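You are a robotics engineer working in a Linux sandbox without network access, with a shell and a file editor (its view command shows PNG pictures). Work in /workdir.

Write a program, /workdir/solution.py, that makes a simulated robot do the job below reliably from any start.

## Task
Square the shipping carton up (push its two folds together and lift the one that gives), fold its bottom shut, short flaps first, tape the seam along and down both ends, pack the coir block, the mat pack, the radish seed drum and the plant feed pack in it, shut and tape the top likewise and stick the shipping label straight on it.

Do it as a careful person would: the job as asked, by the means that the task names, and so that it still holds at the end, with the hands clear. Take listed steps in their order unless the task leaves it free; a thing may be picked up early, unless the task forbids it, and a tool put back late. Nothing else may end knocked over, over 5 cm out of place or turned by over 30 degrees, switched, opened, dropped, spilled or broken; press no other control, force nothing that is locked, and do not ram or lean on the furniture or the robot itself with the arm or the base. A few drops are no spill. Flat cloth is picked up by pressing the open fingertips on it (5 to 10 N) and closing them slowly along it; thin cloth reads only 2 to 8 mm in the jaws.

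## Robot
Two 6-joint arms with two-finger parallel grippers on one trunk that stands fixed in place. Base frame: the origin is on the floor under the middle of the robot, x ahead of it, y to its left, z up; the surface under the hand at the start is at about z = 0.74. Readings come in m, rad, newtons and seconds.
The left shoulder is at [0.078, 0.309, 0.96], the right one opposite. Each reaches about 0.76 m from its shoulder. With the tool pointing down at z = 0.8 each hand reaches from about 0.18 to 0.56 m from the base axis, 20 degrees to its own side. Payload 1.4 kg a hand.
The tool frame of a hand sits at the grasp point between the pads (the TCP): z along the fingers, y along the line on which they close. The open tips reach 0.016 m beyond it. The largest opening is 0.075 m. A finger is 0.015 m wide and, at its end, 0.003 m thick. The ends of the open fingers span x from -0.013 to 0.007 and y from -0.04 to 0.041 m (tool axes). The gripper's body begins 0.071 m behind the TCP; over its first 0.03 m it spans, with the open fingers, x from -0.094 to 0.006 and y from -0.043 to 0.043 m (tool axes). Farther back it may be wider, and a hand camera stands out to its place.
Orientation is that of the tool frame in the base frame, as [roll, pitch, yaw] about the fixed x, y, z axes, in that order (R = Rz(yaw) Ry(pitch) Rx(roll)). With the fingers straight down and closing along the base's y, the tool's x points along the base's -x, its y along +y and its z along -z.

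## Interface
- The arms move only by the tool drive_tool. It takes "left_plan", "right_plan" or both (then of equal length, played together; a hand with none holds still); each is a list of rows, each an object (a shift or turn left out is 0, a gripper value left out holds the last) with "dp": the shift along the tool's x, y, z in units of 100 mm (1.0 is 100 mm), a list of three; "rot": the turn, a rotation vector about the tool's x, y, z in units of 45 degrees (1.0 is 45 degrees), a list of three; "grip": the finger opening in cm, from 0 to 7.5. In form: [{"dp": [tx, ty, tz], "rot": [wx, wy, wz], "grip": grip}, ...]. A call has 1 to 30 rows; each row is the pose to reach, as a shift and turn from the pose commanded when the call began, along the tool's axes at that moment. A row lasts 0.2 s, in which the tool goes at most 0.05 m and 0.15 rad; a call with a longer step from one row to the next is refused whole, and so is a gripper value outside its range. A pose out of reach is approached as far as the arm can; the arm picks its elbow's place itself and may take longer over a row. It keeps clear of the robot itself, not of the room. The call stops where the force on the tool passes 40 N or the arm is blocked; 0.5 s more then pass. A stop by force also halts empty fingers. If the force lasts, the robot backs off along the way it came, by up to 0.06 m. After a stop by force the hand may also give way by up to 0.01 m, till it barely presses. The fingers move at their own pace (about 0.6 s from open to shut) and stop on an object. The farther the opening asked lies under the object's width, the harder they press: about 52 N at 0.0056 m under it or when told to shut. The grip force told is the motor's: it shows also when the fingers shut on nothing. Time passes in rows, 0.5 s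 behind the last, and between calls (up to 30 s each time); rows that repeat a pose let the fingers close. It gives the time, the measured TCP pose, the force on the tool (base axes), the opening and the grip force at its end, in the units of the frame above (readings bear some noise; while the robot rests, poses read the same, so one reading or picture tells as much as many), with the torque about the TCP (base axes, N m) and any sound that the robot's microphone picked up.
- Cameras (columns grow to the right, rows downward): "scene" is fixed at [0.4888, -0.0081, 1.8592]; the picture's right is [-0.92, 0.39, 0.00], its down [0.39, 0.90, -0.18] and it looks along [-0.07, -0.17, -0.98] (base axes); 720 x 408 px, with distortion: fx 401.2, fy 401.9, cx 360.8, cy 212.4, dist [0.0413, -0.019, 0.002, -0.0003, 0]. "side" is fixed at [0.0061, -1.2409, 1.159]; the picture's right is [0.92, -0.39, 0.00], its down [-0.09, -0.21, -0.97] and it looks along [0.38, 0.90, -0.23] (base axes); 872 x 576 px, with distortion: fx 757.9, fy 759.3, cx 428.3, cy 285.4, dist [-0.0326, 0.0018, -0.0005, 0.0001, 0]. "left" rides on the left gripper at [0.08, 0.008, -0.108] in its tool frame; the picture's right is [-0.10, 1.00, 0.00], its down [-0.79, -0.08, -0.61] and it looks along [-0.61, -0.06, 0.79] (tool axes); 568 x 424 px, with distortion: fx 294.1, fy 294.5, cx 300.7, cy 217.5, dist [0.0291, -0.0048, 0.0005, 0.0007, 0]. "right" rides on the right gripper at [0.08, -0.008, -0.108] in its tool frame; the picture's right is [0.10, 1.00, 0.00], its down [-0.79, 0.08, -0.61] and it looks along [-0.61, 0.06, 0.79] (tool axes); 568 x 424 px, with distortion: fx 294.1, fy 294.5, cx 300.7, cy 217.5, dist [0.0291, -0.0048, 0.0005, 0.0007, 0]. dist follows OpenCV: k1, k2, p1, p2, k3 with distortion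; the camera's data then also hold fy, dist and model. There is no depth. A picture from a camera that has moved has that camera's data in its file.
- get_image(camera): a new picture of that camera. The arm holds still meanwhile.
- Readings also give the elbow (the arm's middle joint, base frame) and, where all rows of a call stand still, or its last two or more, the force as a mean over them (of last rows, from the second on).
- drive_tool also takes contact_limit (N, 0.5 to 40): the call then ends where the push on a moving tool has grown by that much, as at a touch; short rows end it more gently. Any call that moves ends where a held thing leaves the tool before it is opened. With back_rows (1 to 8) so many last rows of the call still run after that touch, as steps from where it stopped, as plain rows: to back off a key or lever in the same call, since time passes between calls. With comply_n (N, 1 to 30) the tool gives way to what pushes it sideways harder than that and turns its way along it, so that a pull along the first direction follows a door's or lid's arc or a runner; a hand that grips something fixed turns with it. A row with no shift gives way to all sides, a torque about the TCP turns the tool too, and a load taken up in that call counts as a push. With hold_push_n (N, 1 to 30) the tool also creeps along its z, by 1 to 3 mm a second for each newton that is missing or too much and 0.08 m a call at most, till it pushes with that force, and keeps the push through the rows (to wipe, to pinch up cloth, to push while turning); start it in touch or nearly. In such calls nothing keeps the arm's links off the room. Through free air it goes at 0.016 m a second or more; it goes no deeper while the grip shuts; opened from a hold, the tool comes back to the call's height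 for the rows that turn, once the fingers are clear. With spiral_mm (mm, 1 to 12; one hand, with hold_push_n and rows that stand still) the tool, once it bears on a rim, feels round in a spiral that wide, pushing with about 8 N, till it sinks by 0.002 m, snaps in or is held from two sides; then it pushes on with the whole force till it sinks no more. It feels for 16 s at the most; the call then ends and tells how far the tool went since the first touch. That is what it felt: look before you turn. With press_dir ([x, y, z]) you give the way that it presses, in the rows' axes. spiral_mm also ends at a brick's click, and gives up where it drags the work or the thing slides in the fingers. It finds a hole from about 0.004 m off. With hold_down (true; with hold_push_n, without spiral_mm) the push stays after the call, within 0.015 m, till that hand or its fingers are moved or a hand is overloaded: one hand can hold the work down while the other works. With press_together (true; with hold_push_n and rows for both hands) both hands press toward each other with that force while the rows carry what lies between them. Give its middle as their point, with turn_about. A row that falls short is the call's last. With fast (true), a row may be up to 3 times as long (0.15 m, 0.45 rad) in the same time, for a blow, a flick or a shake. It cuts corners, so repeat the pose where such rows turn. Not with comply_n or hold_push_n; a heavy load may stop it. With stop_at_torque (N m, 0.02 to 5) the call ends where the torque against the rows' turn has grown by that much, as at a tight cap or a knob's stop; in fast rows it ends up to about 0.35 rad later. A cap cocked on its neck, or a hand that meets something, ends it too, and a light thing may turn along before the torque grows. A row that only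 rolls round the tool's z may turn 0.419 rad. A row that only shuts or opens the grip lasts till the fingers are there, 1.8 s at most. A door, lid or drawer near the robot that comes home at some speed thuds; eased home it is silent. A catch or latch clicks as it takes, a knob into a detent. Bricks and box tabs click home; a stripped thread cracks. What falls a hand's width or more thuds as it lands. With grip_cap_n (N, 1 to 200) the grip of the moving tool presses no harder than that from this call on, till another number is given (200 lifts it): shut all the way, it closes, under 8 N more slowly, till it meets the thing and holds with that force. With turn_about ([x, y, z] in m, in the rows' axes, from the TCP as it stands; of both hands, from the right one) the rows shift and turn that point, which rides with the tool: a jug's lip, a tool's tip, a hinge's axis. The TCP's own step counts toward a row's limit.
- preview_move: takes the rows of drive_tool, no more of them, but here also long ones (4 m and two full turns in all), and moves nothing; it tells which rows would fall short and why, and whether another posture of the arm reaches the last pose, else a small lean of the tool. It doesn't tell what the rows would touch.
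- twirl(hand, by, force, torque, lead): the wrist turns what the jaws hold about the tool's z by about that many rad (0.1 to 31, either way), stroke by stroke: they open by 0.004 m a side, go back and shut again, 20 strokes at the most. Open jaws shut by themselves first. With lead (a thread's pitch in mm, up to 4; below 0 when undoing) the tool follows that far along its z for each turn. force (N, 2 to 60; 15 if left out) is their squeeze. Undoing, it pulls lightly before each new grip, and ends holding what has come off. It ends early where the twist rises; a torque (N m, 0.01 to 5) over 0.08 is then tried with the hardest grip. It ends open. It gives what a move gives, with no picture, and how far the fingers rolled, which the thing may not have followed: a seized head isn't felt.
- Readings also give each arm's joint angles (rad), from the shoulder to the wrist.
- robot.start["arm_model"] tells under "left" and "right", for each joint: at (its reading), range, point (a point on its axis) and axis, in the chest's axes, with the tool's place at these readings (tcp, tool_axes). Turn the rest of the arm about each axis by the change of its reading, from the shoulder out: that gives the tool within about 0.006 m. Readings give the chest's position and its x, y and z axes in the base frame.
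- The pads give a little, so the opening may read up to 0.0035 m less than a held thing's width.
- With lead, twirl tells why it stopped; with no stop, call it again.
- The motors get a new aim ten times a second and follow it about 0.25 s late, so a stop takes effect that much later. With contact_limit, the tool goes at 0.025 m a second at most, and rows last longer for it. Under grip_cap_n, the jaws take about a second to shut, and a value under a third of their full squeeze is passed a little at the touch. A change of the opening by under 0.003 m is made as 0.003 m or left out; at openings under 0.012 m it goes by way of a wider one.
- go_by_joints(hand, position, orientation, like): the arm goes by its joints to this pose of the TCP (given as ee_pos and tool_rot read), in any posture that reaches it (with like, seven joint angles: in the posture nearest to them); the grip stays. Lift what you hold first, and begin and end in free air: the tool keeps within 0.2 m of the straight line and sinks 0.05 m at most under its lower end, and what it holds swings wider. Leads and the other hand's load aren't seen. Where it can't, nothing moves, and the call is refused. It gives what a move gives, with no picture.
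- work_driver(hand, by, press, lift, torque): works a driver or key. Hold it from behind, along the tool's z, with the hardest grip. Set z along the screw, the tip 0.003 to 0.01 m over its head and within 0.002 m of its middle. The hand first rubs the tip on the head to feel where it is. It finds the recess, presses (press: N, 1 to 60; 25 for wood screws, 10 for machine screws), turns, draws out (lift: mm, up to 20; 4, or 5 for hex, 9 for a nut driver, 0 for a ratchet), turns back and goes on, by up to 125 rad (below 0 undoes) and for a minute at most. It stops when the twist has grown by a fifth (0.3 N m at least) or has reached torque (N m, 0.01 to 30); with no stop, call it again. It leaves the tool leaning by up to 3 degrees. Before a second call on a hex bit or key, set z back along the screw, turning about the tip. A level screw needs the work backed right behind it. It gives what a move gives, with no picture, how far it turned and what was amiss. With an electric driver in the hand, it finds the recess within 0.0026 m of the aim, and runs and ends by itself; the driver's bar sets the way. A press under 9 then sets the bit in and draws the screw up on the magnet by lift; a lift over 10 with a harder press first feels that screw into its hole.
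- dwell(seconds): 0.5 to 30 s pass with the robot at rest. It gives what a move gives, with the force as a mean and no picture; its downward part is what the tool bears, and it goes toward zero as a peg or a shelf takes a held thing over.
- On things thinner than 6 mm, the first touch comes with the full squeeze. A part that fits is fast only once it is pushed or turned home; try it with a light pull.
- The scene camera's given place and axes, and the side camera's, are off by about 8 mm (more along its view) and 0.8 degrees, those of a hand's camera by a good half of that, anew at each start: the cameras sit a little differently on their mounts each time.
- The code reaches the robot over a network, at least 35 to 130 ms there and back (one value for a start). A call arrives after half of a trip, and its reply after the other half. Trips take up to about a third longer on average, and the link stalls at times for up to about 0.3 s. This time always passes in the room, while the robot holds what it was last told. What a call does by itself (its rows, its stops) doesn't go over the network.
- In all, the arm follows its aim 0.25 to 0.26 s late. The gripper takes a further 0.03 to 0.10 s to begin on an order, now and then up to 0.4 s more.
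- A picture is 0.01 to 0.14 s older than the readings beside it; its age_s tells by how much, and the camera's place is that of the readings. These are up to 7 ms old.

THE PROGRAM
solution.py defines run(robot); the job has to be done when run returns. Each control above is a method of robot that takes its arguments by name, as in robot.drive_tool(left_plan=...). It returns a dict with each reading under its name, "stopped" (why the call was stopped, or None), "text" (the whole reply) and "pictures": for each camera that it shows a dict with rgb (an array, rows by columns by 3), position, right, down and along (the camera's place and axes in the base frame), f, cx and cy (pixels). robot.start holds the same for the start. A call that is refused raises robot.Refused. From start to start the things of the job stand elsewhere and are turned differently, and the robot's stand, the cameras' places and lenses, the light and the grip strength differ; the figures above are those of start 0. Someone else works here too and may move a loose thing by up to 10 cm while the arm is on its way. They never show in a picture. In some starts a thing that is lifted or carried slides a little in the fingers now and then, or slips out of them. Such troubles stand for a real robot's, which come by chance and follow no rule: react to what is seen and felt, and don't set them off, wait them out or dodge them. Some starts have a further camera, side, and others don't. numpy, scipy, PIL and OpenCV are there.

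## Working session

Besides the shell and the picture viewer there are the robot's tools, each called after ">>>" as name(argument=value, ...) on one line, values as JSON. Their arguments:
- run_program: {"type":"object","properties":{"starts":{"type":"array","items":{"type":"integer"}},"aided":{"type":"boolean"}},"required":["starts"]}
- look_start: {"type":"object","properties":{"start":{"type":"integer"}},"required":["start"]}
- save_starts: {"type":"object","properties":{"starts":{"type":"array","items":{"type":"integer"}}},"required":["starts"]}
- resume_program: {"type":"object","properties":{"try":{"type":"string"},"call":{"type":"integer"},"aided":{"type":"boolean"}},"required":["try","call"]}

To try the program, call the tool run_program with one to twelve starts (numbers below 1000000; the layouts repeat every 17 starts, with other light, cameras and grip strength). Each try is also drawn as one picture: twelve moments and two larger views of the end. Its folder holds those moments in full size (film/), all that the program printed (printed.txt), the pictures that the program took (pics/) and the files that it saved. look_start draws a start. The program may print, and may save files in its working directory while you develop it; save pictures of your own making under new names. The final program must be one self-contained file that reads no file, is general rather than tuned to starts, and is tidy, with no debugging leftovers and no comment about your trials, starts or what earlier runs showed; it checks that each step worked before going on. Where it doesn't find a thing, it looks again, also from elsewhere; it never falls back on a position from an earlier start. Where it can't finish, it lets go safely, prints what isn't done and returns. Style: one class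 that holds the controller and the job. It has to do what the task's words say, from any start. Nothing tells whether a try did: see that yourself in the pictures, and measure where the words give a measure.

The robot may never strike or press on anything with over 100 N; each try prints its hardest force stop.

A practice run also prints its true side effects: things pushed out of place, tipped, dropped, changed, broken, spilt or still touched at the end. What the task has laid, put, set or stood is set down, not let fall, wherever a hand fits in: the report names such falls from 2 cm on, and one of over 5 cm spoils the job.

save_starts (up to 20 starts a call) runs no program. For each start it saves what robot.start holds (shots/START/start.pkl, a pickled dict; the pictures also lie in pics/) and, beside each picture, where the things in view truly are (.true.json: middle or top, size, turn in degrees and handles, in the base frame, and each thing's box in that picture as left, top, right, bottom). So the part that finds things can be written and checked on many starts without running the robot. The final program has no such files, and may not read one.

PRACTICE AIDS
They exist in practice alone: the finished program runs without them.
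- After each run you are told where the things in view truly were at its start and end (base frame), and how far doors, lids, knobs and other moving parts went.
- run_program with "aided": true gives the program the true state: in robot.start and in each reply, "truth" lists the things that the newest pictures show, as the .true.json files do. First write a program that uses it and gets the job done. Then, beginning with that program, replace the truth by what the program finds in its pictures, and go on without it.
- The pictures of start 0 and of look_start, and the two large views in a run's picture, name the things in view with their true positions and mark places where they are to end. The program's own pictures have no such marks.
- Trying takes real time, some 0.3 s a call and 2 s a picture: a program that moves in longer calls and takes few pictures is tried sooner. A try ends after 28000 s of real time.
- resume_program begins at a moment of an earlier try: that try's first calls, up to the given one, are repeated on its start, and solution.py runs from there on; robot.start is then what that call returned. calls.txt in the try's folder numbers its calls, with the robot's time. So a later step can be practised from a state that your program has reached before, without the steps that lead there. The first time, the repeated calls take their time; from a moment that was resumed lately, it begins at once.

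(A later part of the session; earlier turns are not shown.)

>>> resume_program(try="runs/021_start5", call=78, aided=true)

```text
start 5: the program ran to its end; ended at 165 s after 19 calls; force stops 0; side effects: order back is still touched; picture: runs/036_start5/film.png
truly, at the start (base frame, m): shipping carton middle [0.406, 0.003, 0.746], turned -92.0 degrees; coir block middle [0.597, 0.152, 0.76], turned 82.0 degrees; shipping carton inside top [0.361, 0.005, 0.822], turned -92.0 degrees; mat pack middle [0.628, 0.032, 0.758], turned -19.0 degrees; radish seed drum middle [0.606, -0.323, 0.766], turned 131.0 degrees; plant feed pack middle [0.614, -0.239, 0.765], turned -28.0 degrees; shipping label middle [0.417, 0.313, 0.819], turned -92.0 degrees; green tape gun middle [0.447, -0.461, 0.773], turned 2.0 degrees; shipping carton left bottom flap middle [0.322, 0.037, 0.752], turned to 0.0 degrees (shut 90.0, open 0.0); shipping carton front bottom flap middle [0.317, 0.007, 0.746], turned to 0.0 degrees (shut 90.0, open 0.0); shipping carton left wall middle [0.407, 0.033, 0.752], turned to 2.0 degrees (shut 90.0, open 0.0); label feeder middle [0.443, 0.312, 0.781], turned -92.0 degrees; shipping carton left top flap middle [0.492, 0.03, 0.752], turned to 0.0 degrees (shut 90.0, open 0.0); shipping carton back bottom flap middle [0.311, -0.143, 0.755], turned to 0.0 degrees (shut 90.0, open 0.0); shipping carton front top flap middle [0.494, 0.0, 0.746], turned to 0.0 degrees (shut 90.0, open 0.0); shipping carton back wall middle [0.4, -0.147, 0.755], turned to 178.0 degrees (shut 90.0, open 0.0)
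truly, at the end (base frame, m): shipping carton middle [0.403, 0.004, 0.749], turned -91.0 degrees; coir block middle [0.597, 0.152, 0.76], turned 82.0 degrees; shipping carton inside top [0.358, 0.002, 0.826], turned -91.0 degrees; mat pack middle [0.628, 0.032, 0.758], turned -19.0 degrees; radish seed drum middle [0.606, -0.323, 0.766], turned 131.0 degrees; plant feed pack middle [0.614, -0.239, 0.765], turned -28.0 degrees; shipping label middle [0.417, 0.313, 0.819], turned -92.0 degrees; shipping carton back wall middle [0.4, -0.147, 0.753], turned to 178.0 degrees (shut 90.0, open 0.0); shipping carton back bottom flap middle [0.312, -0.145, 0.753], turned to 0.4 degrees (shut 90.0, open 0.0); shipping carton front bottom flap middle [0.314, 0.005, 0.749], turned to -0.1 degrees (shut 90.0, open 0.0); shipping carton right bottom flap middle [0.315, -0.175, 0.746], turned to 0.0 degrees (shut 90.0, open 0.0); shipping carton left bottom flap middle [0.318, 0.035, 0.757], turned to 0.4 degrees (shut 90.0, open 0.0); shipping carton back top flap middle [0.489, -0.148, 0.753], turned to 0.0 degrees (shut 90.0, open 0.0); shipping carton left wall middle [0.403, 0.033, 0.757], turned to 2.0 degrees (shut 90.0, open 0.0); shipping carton front top flap middle [0.491, 0.002, 0.749], turned to -0.0 degrees (shut 90.0, open 0.0); shipping carton left top flap middle [0.488, 0.032, 0.757], turned to 0.0 degrees (shut 90.0, open 0.0)
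truly, parts that move: shipping carton left bottom flap turns from 90 (shut) to 0 (open) degrees: 0 at the start, 0 to 0.5 on the way, 0.4 at the end; shipping carton front bottom flap turns from 90 (shut) to 0 (open) degrees: 0 at the start, -0.1 to 0 on the way, -0.1 at the end; shipping carton left wall turns from 90 (shut) to 0 (open) degrees: 2 at the start, 2 to 2 on the way, 2 at the end; shipping carton left top flap turns from 90 (shut) to 0 (open) degrees: 0 at the start, 0 to 0 on the way, 0 at the end; shipping carton back bottom flap turns from 90 (shut) to 0 (open) degrees: 0 at the start, 0 to 0.4 on the way, 0.4 at the end; shipping carton front top flap turns from 90 (shut) to 0 (open) degrees: 0 at the start, 0 to 0 on the way, -0 at the end; shipping carton back wall turns from 90 (shut) to 0 (open) degrees: 178 at the start, 178 to 178 on the way, 178 at the end; shipping carton right wall turns from 90 (shut) to 0 (open) degrees: 2 at the start, 2 to 2 on the way, 2 at the end
```

```bash
cd /workdir && cat $(./last)/log.txt | uniq
```

```text
 79 124s R 387,-201,811 e-10,1,0 r2 F-7,-2,1 g60
      box b:0,0,0,0 t:0,0,0,0 w2 [0.406, 0.003, 0.746] y-92 t0
 80 126s R 394,-200,769 e-3,2,-2 r1 F1,-2,19 g60
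      box b:0,0,0,0 t:0,0,0,0 w2 [0.406, 0.003, 0.749] y-92 t2
---- left wall
 81 131s L 412,50,808 e6,-8,-1 r2 F-8,5,1 g0
 82 133s L 401,57,765 e-5,-1,-4 r1 F0,1,12 g0
      box b:0,0,0,0 t:0,0,0,0 w2 [0.405, 0.003, 0.747] y-92 t1
 83 135s L 397,53,765 e-8,35,-4 r7 F-5,12,12 g0
 84 139s L 396,53,765 e-8,35,-4 r7 F-4,10,10 g0
 85 141s L 401,19,795 e-3,1,-4 r1 F0,0,-4 g0
      box b:0,0,0,0 t:0,0,0,0 w2 [0.405, 0.003, 0.749] y-92 t2
---- left flap
 86 143s L 317,63,806 e-4,2,-3 r1 F6,-4,-1 g0
 87 145s L 317,62,765 e-4,1,-4 r1 F2,0,13 g0
      box b:0,0,0,0 t:0,0,0,0 w2 [0.405, 0.003, 0.747] y-92 t1
 88 147s L 317,58,765 e-3,37,-4 r8 F-1,10,11 g0
      box b:0,0,0,0 t:0,0,0,0 w2 [0.404, 0.003, 0.747] y-92 t1
 89 152s L 315,57,765 e-4,37,-4 r8 F-1,9,11 g0
      box b:0,0,0,0 t:0,0,0,0 w2 [0.403, 0.003, 0.747] y-91 t1
 90 154s L 317,22,797 e-3,2,-2 r1 F0,0,-5 g0
      box b:0,0,0,0 t:0,0,0,0 w2 [0.403, 0.004, 0.749] y-91 t2
---- back flap
 91 155s L 318,-55,808 e1,-1,-1 r1 F-6,9,1 g0
 92 157s L 314,-52,769 e-3,2,0 r1 F1,0,13 g0
 93 159s L 309,-55,769 e-7,39,0 r9 F-4,11,13 g0
 94 164s L 309,-55,769 e-7,39,0 r9 F-4,11,14 g0
 95 165s L 310,-74,773 e0,0,0 r0 F-3,5,-1 g0
    ! left hand out of reach, approached as far as the arm can : row 4 (row 4: the arm would meet the other arm; short by 0.011 m and 0.017 rad)
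EXC Trouble('a move was cut short: left hand out of reach, approached as far as the arm can') ['run:1123', 'job:1138', 'move:467', 'play:1040', 'play:489', 'send:1037', 'send:507']
real 56 cpu 1
```

```bash
cd /workdir
python3 - <<'E'
s=open('src/00_geometry.py').read()
s=s.replace("(-0.04, s * (gap + 0.007), -0.037, 0.009), 2)","(-0.053, s * (gap + 0.007), -0.037, 0.009), 3)").replace("(-0.02, s * (gap + 0.004), -0.012, 0.006)","(-0.029, s * (gap + 0.004), -0.012, 0.006)")
open('src/00_geometry.py','w').write(s)
s=open('src/60_carton.py').read()
a=s.index('        angles = np.linspace(0, deepest, 7)'); b=s.index('            if hand == "left":\n                self.hold_flap')
s=s[:a]+'''        for hand, side in SIDE.items():
            wall, opposite = self.wall_toward(side * Y), self.wall_toward(-side * Y)
            inward = heading(self.on_flap(wall, 0, 0)[1])

            def way_at(angle, off=0.0):
                tip = self.on_flap(wall, angle, 0.058, off)[0]
                return by_tip(tip, leaning(inward, 40 - angle / 5, inward + 90 * side), 0.0), tip

'''+s[b:]
s=s.replace("by_tip(arc[0, 0], R, 0.0)})","way_at(0, 0.025)[0]})").replace("[by_tip(arc[4, 0], R), by_tip(arc[1, 0] + 0.02 * Z, R)]","[way_at(90)[0], way_at(45, 0.02)[0]]")
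open('src/60_carton.py','w').write(s)
E
./rs 032 t1; ./mk 5 st.py j3.py
```

```text
/workdir/runs/032_start5 call 120
dry ok 5 37 81.1 real 1 cpu 2
```

>>> resume_program(try="runs/032_start5", call=120, aided=true)

```text
start 5: the program ran to its end; ended at 245 s after 18 calls; force stops 0; side effects: none; picture: runs/037_start5/film.png
truly, at the start (base frame, m): shipping carton middle [0.406, 0.003, 0.746], turned -92.0 degrees; coir block middle [0.597, 0.152, 0.76], turned 82.0 degrees; shipping carton inside top [0.361, 0.005, 0.822], turned -92.0 degrees; mat pack middle [0.628, 0.032, 0.758], turned -19.0 degrees; radish seed drum middle [0.606, -0.323, 0.766], turned 131.0 degrees; plant feed pack middle [0.614, -0.239, 0.765], turned -28.0 degrees; shipping label middle [0.417, 0.313, 0.819], turned -92.0 degrees; green tape gun middle [0.447, -0.461, 0.773], turned 2.0 degrees; shipping carton left bottom flap middle [0.322, 0.037, 0.752], turned to 0.0 degrees (shut 90.0, open 0.0); shipping carton front bottom flap middle [0.317, 0.007, 0.746], turned to 0.0 degrees (shut 90.0, open 0.0); shipping carton left wall middle [0.407, 0.033, 0.752], turned to 2.0 degrees (shut 90.0, open 0.0); label feeder middle [0.443, 0.312, 0.781], turned -92.0 degrees; shipping carton left top flap middle [0.492, 0.03, 0.752], turned to 0.0 degrees (shut 90.0, open 0.0); shipping carton back bottom flap middle [0.311, -0.143, 0.755], turned to 0.0 degrees (shut 90.0, open 0.0); shipping carton front top flap middle [0.494, 0.0, 0.746], turned to 0.0 degrees (shut 90.0, open 0.0); shipping carton back wall middle [0.4, -0.147, 0.755], turned to 178.0 degrees (shut 90.0, open 0.0)
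truly, at the end (base frame, m): shipping carton middle [0.299, -0.037, 0.87], turned -66.0 degrees; coir block middle [0.597, 0.152, 0.76], turned 82.0 degrees; shipping carton inside top [0.369, -0.006, 0.915], turned -66.0 degrees; mat pack middle [0.628, 0.032, 0.758], turned -19.0 degrees; radish seed drum middle [0.606, -0.323, 0.766], turned 131.0 degrees; plant feed pack middle [0.614, -0.239, 0.765], turned -28.0 degrees; shipping label middle [0.417, 0.313, 0.819], turned -92.0 degrees; shipping carton right bottom flap middle [0.418, -0.136, 0.955], turned to 0.9 degrees (shut 90.0, open 0.0); shipping carton left bottom flap middle [0.333, 0.056, 0.955], turned to 5.3 degrees (shut 90.0, open 0.0); shipping carton back bottom flap middle [0.452, -0.041, 0.959], turned to 0.1 degrees (shut 90.0, open 0.0); shipping carton left wall middle [0.334, 0.059, 0.87], turned to 63.9 degrees (shut 90.0, open 0.0); shipping carton right wall middle [0.418, -0.137, 0.87], turned to 63.9 degrees (shut 90.0, open 0.0); shipping carton back wall middle [0.453, -0.041, 0.87], turned to 116.1 degrees (shut 90.0, open 0.0); shipping carton front bottom flap middle [0.299, -0.037, 0.959], turned to -1.2 degrees (shut 90.0, open 0.0); shipping carton left top flap middle [0.334, 0.059, 0.786], turned to -0.0 degrees (shut 90.0, open 0.0); shipping carton back top flap middle [0.453, -0.041, 0.782], turned to -0.3 degrees (shut 90.0, open 0.0)
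truly, parts that move: shipping carton left bottom flap turns from 90 (shut) to 0 (open) degrees: 0 at the start, 0 to 12.8 on the way, 5.3 at the end; shipping carton front bottom flap turns from 90 (shut) to 0 (open) degrees: 0 at the start, -3.2 to 0.2 on the way, -1.2 at the end; shipping carton left wall turns from 90 (shut) to 0 (open) degrees: 2 at the start, 2 to 85.4 on the way, 63.9 at the end; shipping carton left top flap turns from 90 (shut) to 0 (open) degrees: 0 at the start, 0 to 0 on the way, -0 at the end; shipping carton back bottom flap turns from 90 (shut) to 0 (open) degrees: 0 at the start, -0.9 to 0.1 on the way, 0.1 at the end; shipping carton front top flap turns from 90 (shut) to 0 (open) degrees: 0 at the start, 0 to 1.5 on the way, 1.5 at the end; shipping carton back wall turns from 90 (shut) to 0 (open) degrees: 178 at the start, 94.6 to 178 on the way, 116.1 at the end; shipping carton right bottom flap turns from 90 (shut) to 0 (open) degrees: -0 at the start, -0.5 to 1.5 on the way, 0.9 at the end
```

```bash
cd /workdir && CROP=250,80,680,460 W=330 C=4 N=8 ./show | uniq | grep -v "rate\|pair"
```

```text
 121 209s R 418,-124,1033 e-2,1,10 r1 F3,1,4 g40
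      box b:0,0,0,0 t:0,0,1,0 w85 [0.344, -0.012, 0.87] y-90 t90
 122 210s R 419,-125,984 e-1,0,3 r1 F6,2,3 g40
 123 211s R 420,-125,985 e0,0,4 r1 F2,1,2 g3
 124 215s L 421,126,980 e-2,-1,-3 r1 F-10,1,-3 g0
      box b:0,0,0,0 t:0,0,1,0 w85 [0.345, -0.012, 0.87] y-90 t90
 125 217s L 416,86,980 e-3,0,-3 r1 F-8,7,-2 g0 R 420,-122,985 e0,3,4 r1 F5,-1,2 g3
      box b:12,0,0,0 t:0,0,0,0 w85 [0.345, -0.011, 0.87] y-90 t90
   fold 15 19 0.056 4
 126 219s L 414,66,964 e-3,5,-8 r2 F-10,8,-2 g0 R 420,-126,985 e0,-1,4 r1 F5,0,4 g3
      box b:12,1,-3,0 t:0,0,0,0 w64 [0.312, -0.02, 0.87] y-71 t89
   fold 44 43 0.047 3.614
 127 220s L 408,51,942 e-7,9,-12 r4 F-8,8,0 g0 R 420,-131,985 e0,-6,3 r3 F7,2,4 g3
      box b:5,1,-1,0 t:0,0,0,0 w57 [0.301, -0.028, 0.87] y-65 t90
   fold 68 74 0.041 3.689
 128 222s L 412,38,913 e-3,6,-11 r2 F-7,5,0 g0 R 421,-130,985 e0,-6,3 r3 F5,2,1 g3
      box b:5,1,-1,0 t:0,0,1,0 w55 [0.297, -0.029, 0.871] y-63 t90
   fold 99 112 0.052 3.135
 129 224s L 413,52,884 e-2,8,-7 r2 F1,1,3 g0 R 421,-131,985 e1,-6,3 r3 F3,2,2 g3
      box b:5,1,-1,0 t:0,0,1,0 w56 [0.297, -0.029, 0.871] y-63 t90
   fold 135 148 0.055 2.135
 132 242s L 418,74,981 e0,2,-4 r1 F0,-1,-4 g0 R 421,-130,985 e1,-5,3 r2 F4,1,2 g3
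      box b:5,0,-1,0 t:0,0,1,0 w56 [0.298, -0.028, 0.871] y-64 t90
 133 243s R 421,-128,985 e1,-3,4 r2 F4,2,3 g40
      box b:5,0,-1,0 t:0,0,1,0 w63 [0.299, -0.037, 0.87] y-66 t90
 134 244s R 422,-127,1022 e1,-3,-4 r2 F-8,-4,-7 g40
   carton [0.376, -0.039, 0.87] yaw -66.2 up [0.0, -1.0, 0.002] moved [-0.045, -0.021, 0.0] fit 11 0.0006
EXC AssertionError() ['run:1118', 'job:1132', 'steps:1108', '<lambda>:1133', 'fold_short_flaps:945']
real 58 cpu 1
```

View /workdir/v/a.png

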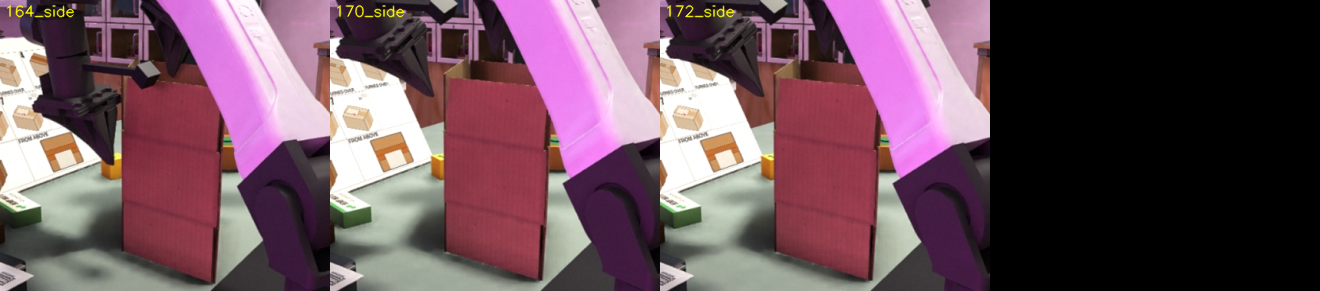

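```bash
cd /workdir
cp src/60_carton.py old/60_brace.py
python3 - <<'E'
s=open('src/60_carton.py').read()
i=s.index('    def hold_flap(')
s=s[:i]+'''    def fold_pair(self, walls, deepest, force, way_at):
        """Both hands lead opposite flaps round their creases in step, pushing as hard as the card needs."""
        angle = 0
        for _ in range(14):
            target = min(angle + (22 if angle else 12), deepest)
            ways = {hand: way_at(hand, target) for hand in SIDE}
            pushes = {hand: force * min(target / 25, 1) * self.on_flap(wall, (angle + 2 * target) / 3, 0)[1] for hand, wall in walls.items()}
            self.move(0.05, **{hand: ways[hand]._replace(push=pushes[hand]) for hand in SIDE})
            reached = []
            for hand, wall in walls.items():
                hinge, inward = self.on_flap(wall, 0, 0, -0.006)
                arm = self.on_flap(wall, target)[0] + self.pose(hand).p - ways[hand].p - hinge
                reached.append(np.arctan2(arm @ inward, arm[2]) / DEG + 6)
            angle = max(1, np.mean(reached))
            log('   fold', round(target), np.round(reached), force)
            force = np.clip(force + np.clip((target - angle) / 10, -1, 1.5), 2, 16)
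            if angle > deepest - 5:
                self.pic('side')
                return force
        raise Trouble("the flaps do not fold")

    def fold_short_flaps(self, deepest):
        """Folds the short flaps well past level, since the card springs back by half. Each lies between open jaws."""
        walls = {hand: self.wall_toward(side * Y) for hand, side in SIDE.items()}

        def way_at(hand, angle, off=0.0, up=0.0):
            inward = heading(self.on_flap(walls[hand], 0)[1])
            R = leaning(inward, 12, inward + 90 * SIDE[hand]) @ rot(Y, -5)
            return by_tip(self.on_flap(walls[hand], angle, off=off - 0.003)[0] + up * Z - 0.018 * SIDE[hand] * R[:, 1], R, 0.034)

        self.travel(**{hand: way_at(hand, 0, 0.015, 0.045) for hand in SIDE})
        self.move(0.06, **{hand: way_at(hand, 0, 0.015) for hand in SIDE})
        self.fold_pair(walls, deepest, 4.5, way_at)
        self.robot.dwell(seconds=15)
        self.move(0.08, **{hand: [way_at(hand, 90), way_at(hand, 45, up=0.06)] for hand in SIDE})
        for wall in walls.values():
            self.things["carton"] = changed(self.with_flap(wall, deepest / 2), angle=88)
        assert self.find_carton().flaps[wall, self.lid().end] > 45

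    def fold_long_flaps(self):
        """Both hands fold a long flap each; the left one then spreads its fingers and holds both down."""
        lid = self.lid()
        walls = {hand: self.wall_toward(side * lid.R[:, 1]) for hand, side in SIDE.items()}

        def way_at(hand, angle, off=0.0, grip=0.0, sway=None):
            tip = self.on_flap(walls[hand], angle, off=off)[0] - SIDE[hand] * 0.03 * (angle / 90) ** 2 * lid.R[:, 0]
            R = leaning(85, 48, 85) if hand == "right" else rot(X, angle / 6 - 35 if sway is None else sway) @ leaning(0, 30, 0)
            return by_tip(tip - grip / 2 * lid.R @ R[:, 1], lid.R @ R, grip)

        self.travel(**{hand: way_at(hand, 0, 0.025) for hand in SIDE})
        force = self.fold_pair(walls, 90, 6.5, way_at)
        self.move(0.04, left=way_at("left", 90, grip=0.04)._replace(push=-force * Z), hold=4)
        hold = way_at("left", 90, grip=0.04, sway=0)._replace(push=-22 * Z)
        self.move(0.04, left=hold)
        log(ball_gap(self.balls('left'), self.balls('right'))); self.pic('side')
        self.move(0.06, right=[way_at("right", 90), way_at("right", 80, 0.06)])
        for wall in walls.values():
            self.things["carton"] = self.with_flap(wall, 90)
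'''
s=s.replace("def on_flap(self, wall, angle, radius, off=0.0)","def on_flap(self, wall, angle, radius=0.055, off=0.0)")
open('src/60_carton.py','w').write(s)
d=open('dev.py').read()
a=d.index("    def fold_flap(s"); b=d.index("    def find_carton(s):")
d=d[:a]+"""    def fold_pair(s, walls, deepest, force, way_at):
        if not s.robot.fake: return super().fold_pair(walls, deepest, force, way_at)
        for a in np.linspace(0, deepest, 5): s.move(**{h: way_at(h, a) for h in SIDE}); log(ball_gap(s.balls('left'), s.balls('right')), *[s.clearance(h, s.balls(h), ignore=('carton', 'arm'), extra=solid(s.with_flap(walls[h], a))) for h in SIDE])
        return force
"""+d[b:]
open('dev.py','w').write(d)
E
./mk 5 st.py j3.py;  grep -v box /tmp/dry/log.txt | cut -c1-120 | grep -v "^ 1"
```

```text
  File "/workdir/solution.py", line 899, in fold_short_flaps
    self.travel(**{hand: way_at(hand, 0, 0.015, 0.045) for hand in SIDE})
    ~~~~~~~~~~~^^^^^^^^^^^^^^^^^^^^^^^^^^^^^^^^^^^^^^^^^^^^^^^^^^^^^^^^^^
  File "/workdir/solution.py", line 638, in travel
    raise Trouble(f"the {hand} hand cannot reach that far")
<run_path>.Trouble: the left hand cannot reach that far
real 0 cpu 0
```

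```bash
cd /workdir && ls && wc -l src/*.py dev.py j3.py && cat mk rs show
```

```text
a.py
b.py
base.py
c.py
col.py
ctl.py
dev.py
dry.py
j1.py
j2.py
j3.py
j4.py
last
lib.py
mk
mont.py
off.py
old
pics
rs
runs
shots
show
solution.py
src
st.py
start0
v
viz.py
  215 src/00_geometry.py
   56 src/10_shapes.py
  113 src/20_vision.py
  265 src/30_control.py
  113 src/40_look.py
  164 src/60_carton.py
   42 src/70_tape.py
  112 dev.py
    9 j3.py
 1089 total
#!/bin/bash
# mk STARTS|- job files : builds the dev solution.py and dry-runs it
cd /workdir; cat src/[0-8]*.py > lib.py; cat lib.py dev.py ${@:2} > solution.py; [ $1 = - ] && python3 -m py_compile solution.py || ./dry.py $1 2>&1 | tail -${TAIL:-6}
#!/usr/bin/env python3
# rs RUN MARK : writes st.py (state for a resume) and tells the call number
import sys,pickle,glob,zlib
d=glob.glob(f'/workdir/runs/{sys.argv[1]}*')[0]; b=open(f'{d}/mark_{sys.argv[2]}.pk','rb').read()
open('/workdir/st.py','w').write(f'STATE={b!r}\n'); print(d,'call',pickle.loads(zlib.decompress(b))[0])
#!/bin/bash
# show [from-mark] : log of the last run + montage of its side pictures
d=$(./last $S); sed -n "/== ${1:-NONE}/,\$p" $d/log.txt | grep . || cat $d/log.txt
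rm -f v/a.png; ./mont.py v/a.png ${C:-4} ${W:-380} $(ls $d/pics/*${CAM:-side}.png | grep -v /000_ | tail -${N:-8} | sed "s/$/:${CROP:-0,0,2000,2000}/")
```

```bash
cd /workdir && cat src/00_geometry.py src/10_shapes.py
```

```text
"""Squares, tapes, packs and labels a shipping carton with two soft arms.

Lengths are in metres, forces in newtons, joint angles in radians and all other angles in degrees.
"""
from collections import namedtuple
from itertools import product
from types import SimpleNamespace as Record

import cv2
import numpy as np
from scipy.ndimage import gaussian_filter1d, minimum_filter1d
from scipy.spatial.transform import Rotation

# ---------------------------------------------------------------- geometry

DEG = np.pi / 180
X, Y, Z = EYE = np.eye(3)
ZERO = np.zeros(3)
DOWN = np.diag([-1.0, 1.0, -1.0])
Box = namedtuple("Box", "centre half axes")
Way = namedtuple("Way", "p R grip push", defaults=(None, ZERO))


class Trouble(Exception):
    """A step cannot be done or did not work."""


def vec(*values):
    return np.array(values, float)


def norm(v):
    return np.linalg.norm(v, axis=-1)


def unit(v):
    return np.asarray(v, float) / np.maximum(norm(v), 1e-12)[..., None]


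def sin(angle):
    return np.sin(np.asarray(angle) * DEG)


def cos(angle):
    return np.cos(np.asarray(angle) * DEG)


def wrap(angle, period=360):
    return (angle + period / 2) % period - period / 2


def heading(v):
    return np.arctan2(v[..., 1], v[..., 0]) / DEG


def rot(axis, angle):
    """Rotation matrices about a unit axis, one for each angle."""
    c, s = cos(angle)[..., None, None], sin(angle)[..., None, None]
    x, y, z = axis
    return c * EYE + s * np.array([[0, -z, y], [z, 0, -x], [-y, x, 0]]) + (1 - c) * np.outer(axis, axis)


def spin(rotvec):
    return cv2.Rodrigues(np.asarray(rotvec, float))[0]


def unspin(R):
    return Rotation.from_matrix(R).as_rotvec()


def apply(R, v):
    return (R @ np.asarray(v, float)[..., None])[..., 0]


def grid(*axes):
    """All combinations of the given values, as one flat array for each axis."""
    return [a.ravel() for a in np.meshgrid(*axes, indexing="ij")]


def placed(boxes, origin, R):
    return [Box(origin + R @ b.centre, b.half, R @ b.axes) for b in boxes]


def box_distance(points, box):
    d = np.abs((points - box.centre) @ box.axes) - box.half
    return norm(np.maximum(d, 0)) + np.minimum(d.max(-1), 0)


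def ball_gap(a, b):
    """Least gap between two sets of balls, each given as rows of x, y, z, radius."""
    square = (a[..., :, None, :3] ** 2).sum(-1) + (b[..., None, :, :3] ** 2).sum(-1)
    square = square - 2 * a[..., :3] @ np.swapaxes(b[..., :3], -1, -2)
    return (np.sqrt(np.maximum(square, 0)) - a[..., :, None, 3] - b[..., None, :, 3]).min((-1, -2))


# ---------------------------------------------------------------- the arms

SIDE = {"left": 1, "right": -1}
OTHER = {"left": "right", "right": "left"}
Q_LOW = vec(-2.583, -1.535, 0.035, -1.535, 0.035, -2.059)
Q_HIGH = vec(3.019, 2.059, 3.054, 1.535, 3.106, 2.059)
STIFFNESS = vec(80, 80, 80, 10, 10, 10)
FRICTION_LAG = vec(0.48, 1.48, 1.05, 1.3, 1.0, 0.87) * DEG
UPPER_ARM, FOREARM, WRIST, HAND = 0.264, vec(-0.06, 0, 0.245), 0.074, vec(0.044, 0, 0.166)
TIP, TIP_RADIUS = vec(-0.002, 0, 0.011), 0.005
ROBOT_BODY = [Box(vec(0.045, 0, 0.848), vec(0.12, 0.42, 0.02), EYE),
              Box(vec(-0.02, 0, 1.1), vec(0.05, 0.05, 0.6), EYE),
              Box(vec(0.065, 0.3, 0.93), vec(0.05, 0.05, 0.065), EYE),
              Box(vec(0.065, -0.3, 0.93), vec(0.05, 0.05, 0.065), EYE)]


def leaning(way, tilt, roll):
    """Tool axes with the fingers tilted from straight down toward a heading; roll is the heading of the gripper's back."""
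    return rot(Z, way) @ rot(Y, -np.asarray(tilt)) @ rot(Z, roll - way) @ DOWN


def by_tip(point, R, grip=None, push=ZERO):
    return Way(point - R @ TIP, R, grip, push)


def arm_foot(hand):
    return vec(0.06, 0.3 * SIDE[hand], 0.96)


def links(q, hand):
    """Origin and axes of upper arm, forearm, wrist and tool."""
    a, side = np.moveaxis(np.asarray(q), -1, 0) / DEG, SIDE[hand]
    turret = rot(Z, -side * a[0])
    upper = turret @ rot(Y, a[1])
    fore = upper @ rot(Y, a[2])
    wrist = fore @ rot(Y, a[3])
    tool = wrist @ rot(X, side * (90 - a[4])) @ rot(Z, -side * a[5])
    shoulder = arm_foot(hand) + 0.02 * turret[..., 0]
    elbow = shoulder + UPPER_ARM * upper[..., 2]
    knuckle = elbow + fore @ FOREARM
    return [(shoulder, upper), (elbow, fore), (knuckle, wrist), (knuckle + WRIST * wrist[..., 2] + tool @ HAND, tool)]


def forward(q, hand):
    return links(q, hand)[-1]


def inverse(p, R, hand):
    """Joint angles for tool poses, and the room left to the nearest limit (below 0: out of reach)."""
    side = SIDE[hand]
    w = p - R @ HAND - arm_foot(hand)
    azimuth = np.arctan2(w[..., 1], w[..., 0])
    local = rot(Z, -azimuth / DEG) @ R
    sway = np.arcsin(np.clip(-local[..., 1, 2], -1, 1))
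    pitch = (np.arctan2(local[..., 0, 2], local[..., 2, 2]) + 0.5) % (2 * np.pi) - 0.5
    rest = rot(X, -sway / DEG) @ rot(Y, -pitch / DEG) @ local
    out = np.hypot(w[..., 0], w[..., 1]) - 0.02 - WRIST * np.sin(pitch)
    up = w[..., 2] - WRIST * np.cos(pitch)
    span, fore = np.hypot(out, up), norm(FOREARM)
    bend = np.arccos(np.clip((span ** 2 - UPPER_ARM ** 2 - fore ** 2) / (2 * UPPER_ARM * fore), -1, 1))
    shoulder = np.arctan2(out, up) - np.arctan2(fore * np.sin(bend), UPPER_ARM + fore * np.cos(bend))
    elbow = bend + np.arctan2(-FOREARM[0], FOREARM[2])
    q = np.stack([-side * azimuth, shoulder, elbow, pitch - shoulder - elbow, np.pi / 2 - side * sway,
                  -side * np.arctan2(rest[..., 1, 0], rest[..., 0, 0])], -1)
    return q, np.minimum(np.minimum(q - Q_LOW, Q_HIGH - q).min(-1), 10 * (UPPER_ARM + fore - span))


def joint_torques(q, hand, point, force):
    """What the joints must give for a force at a point that is given in the tool's axes."""
    (shoulder, upper), (elbow, _), (knuckle, wrist), (p, tool) = links(q, hand)
    side, across, hub = SIDE[hand], upper[:, 1], knuckle + WRIST * wrist[:, 2]
    axes = np.array([-side * Z, across, across, across, -side * wrist[:, 0], -side * tool[:, 2]])
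    pivots = np.array([arm_foot(hand), shoulder, elbow, knuckle, hub, hub])
    return np.cross(axes, p + tool @ point - pivots) @ force


def reading_shift(q, hand, error):
    """The part of the readings' error that is a plain shift; it fades as the arm stretches."""
    out = error[6] * np.cos(q[..., 0]) - SIDE[hand] * error[7] * np.sin(q[..., 0])
    kept = np.clip(0.028 * (q[..., 2] - 0.38 - 7 * out + error[12]) / (np.abs(out) + 1e-6), 0, 1)
    return error[6:9] * (1 - (1 - kept[..., None]) * (X + Y))


def true_forward(q, hand, error):
    """Tool pose of an arm whose readings are off by error: joint zeros (6), shift (3), turn (3) and its fading."""
    p, R = forward(q + error[:6], hand)
    tilt, foot = spin(error[9:12]), arm_foot(hand)
    return foot + reading_shift(q, hand, error) + (p - foot) @ tilt.T, tilt @ R


def true_inverse(p, R, hand, error):
    tilt, foot, shift = spin(error[9:12]), arm_foot(hand), error[6:9]
    for _ in range(6):
        q, room = inverse(foot + (p - foot - shift) @ tilt, tilt.T @ R, hand)
        q, before = q - error[:6], shift
        shift = reading_shift(q, hand, error)
        if np.abs(shift - before).max() < 2e-4:
            break
    return q, np.minimum(room, np.minimum(q - Q_LOW, Q_HIGH - q).min(-1))


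def link_balls(hand, grip):
    """Balls that fill the four links, each in its own axes; the fingers come last."""
    line, gap = np.linspace, grip / 2
    tool = [line((-0.044, 0, -0.172, 0.032), (-0.044, 0, -0.112, 0.032), 3),
            line((0.01, 0, -0.128, 0.007), (0.06, 0, -0.128, 0.007), 3), [(0.09, 0.008 * SIDE[hand], -0.124, 0.016)]]
    tool += [line((-0.08, y, -0.085, 0.016), (-0.008, y, -0.085, 0.016), 4) for y in (-0.028, 0.028)]
    for s in (-1, 1):
        tool += [line((-0.005, s * (gap + 0.011), -0.06, 0.013), (-0.08, s * (gap + 0.011), -0.06, 0.013), 3),
                 line((-0.002, s * (gap + 0.007), -0.035, 0.009), (-0.053, s * (gap + 0.007), -0.037, 0.009), 3)]
    for s in (-1, 1):
        tool += [[(0.001, s * (gap + 0.004), -0.012, 0.006), (-0.029, s * (gap + 0.004), -0.012, 0.006),
                  (-0.002, s * (gap + 0.002), 0.011, 0.005)]]
    return [line((0, 0, 0.09, 0.042), (0, 0, 0.264, 0.046), 5),
            line((-0.06, 0, 0.02, 0.036), (-0.06, 0, 0.2, 0.032), 6),
            vec((0, -0.012, 0, 0.036), (0, 0.012, 0, 0.036), (-0.045, 0, 0.035, 0.026), (-0.068, 0, WRIST, 0.036)),
            np.vstack(tool)]


FINGER_BALLS = 6


# ---------------------------------------------------------------- the things

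LENGTH, WIDTH, HEIGHT, CARD, FLAP = 0.21, 0.15, 0.101, 0.0035, 0.0765
WALLS = ("front", "right", "back", "left")
GOODS = {"coir block": vec(0.085, 0.052, 0.032), "mat pack": vec(0.095, 0.05, 0.028),
         "radish seed drum": vec(0.05, 0.05, 0.044), "plant feed pack": vec(0.04, 0.04, 0.042)}
ROLL, ROLLER, ROLLER_RADIUS = vec(0.125, 0.026, 0), vec(0.234, -0.034, 0), 0.012
GUN_BALLS = np.vstack([np.linspace((-0.05, 0, 0, 0.018), (0.06, 0, 0, 0.018), 4), (0.19, -0.01, 0, 0.029), (0.222, -0.028, 0, 0.028),
                       [(*ROLL + 0.03 * rot(Z, angle)[:, 0], 0.029) for angle in range(0, 360, 45)]])
PLAIN_GRASP, WORKING_GRASP = Way(0.015 * X, DOWN), Way(0.035 * X, leaning(0, 10, 180))
WORK_SPOT, WORK_YAW = vec(0.43, 0), -20


def carton_plates(carton):
    """Walls and flaps in the carton's axes: x along the seam, y from bottom to top, z from front to back.

    Each plate has its x along the crease, its y toward the top and its z outward.
    """
    lean = WIDTH * vec(cos(carton.angle), 0, sin(carton.angle))
    corners = np.array([ZERO, LENGTH * X, LENGTH * X + lean, lean]) - (LENGTH * X + lean) / 2
    plates = {}
    for k, wall in enumerate(WALLS):
        a, b = corners[k], corners[(k + 1) % 4]
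        axes = np.column_stack([unit(a - b), Y, np.cross(unit(a - b), Y)])
        middle, half = (a + b) / 2 + CARD / 2 * axes[:, 2], vec(norm(a - b) / 2, HEIGHT / 2 - 0.004 * (k % 2), CARD / 2)
        plates[wall] = Box(middle, half, axes)
        for end in (-1, 1):
            folded = axes @ rot(X, -end * carton.flaps.get((wall, end), 0))
            plates[wall, end] = Box(middle + end * (half[1] * Y + FLAP / 2 * folded[:, 1]),
                                    vec(half[0] - 0.003, FLAP / 2, CARD / 2), folded)
    return plates


def solid(thing):
    """Boxes that fill a thing. A carton has its origin in its middle, the gun in its handle, the rest on the table."""
    if thing.kind == "carton":
        boxes = carton_plates(thing).values()
        if thing.angle < 5:
            boxes = [Box(ZERO, vec((LENGTH + WIDTH) / 2, HEIGHT / 2 + FLAP, 0.006), EYE)]
    elif thing.kind == "gun":
        boxes = [Box(ZERO, vec(0.061, 0.011, 0.017), EYE), Box(ROLL, vec(0.05, 0.05, 0.029), EYE),
                 Box(vec(0.2, -0.02, 0), vec(0.048, 0.018, 0.029), rot(Z, -25))]
    elif thing.kind == "leaflet":
        boxes = [Box(vec(0.095, 0, 0.132), vec(0.163, 0.21, 0.004), rot(Y, -55)),
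                 Box(vec(0.12, 0, 0.04), vec(0.075, 0.21, 0.04), EYE)]
    elif thing.kind == "feeder":
        boxes = [Box(0.0375 * Z, vec(0.06, 0.06, 0.0375), EYE), Box(vec(-0.07, 0, 0.075), vec(0.014, 0.038, 0.001), EYE)]
    else:
        boxes = [Box(GOODS[thing.kind][2] / 2 * Z, GOODS[thing.kind] / 2, EYE)]
    return placed(boxes, thing.p, thing.R)


def changed(thing, **changes):
    return Record(**{**vars(thing), **changes})
```

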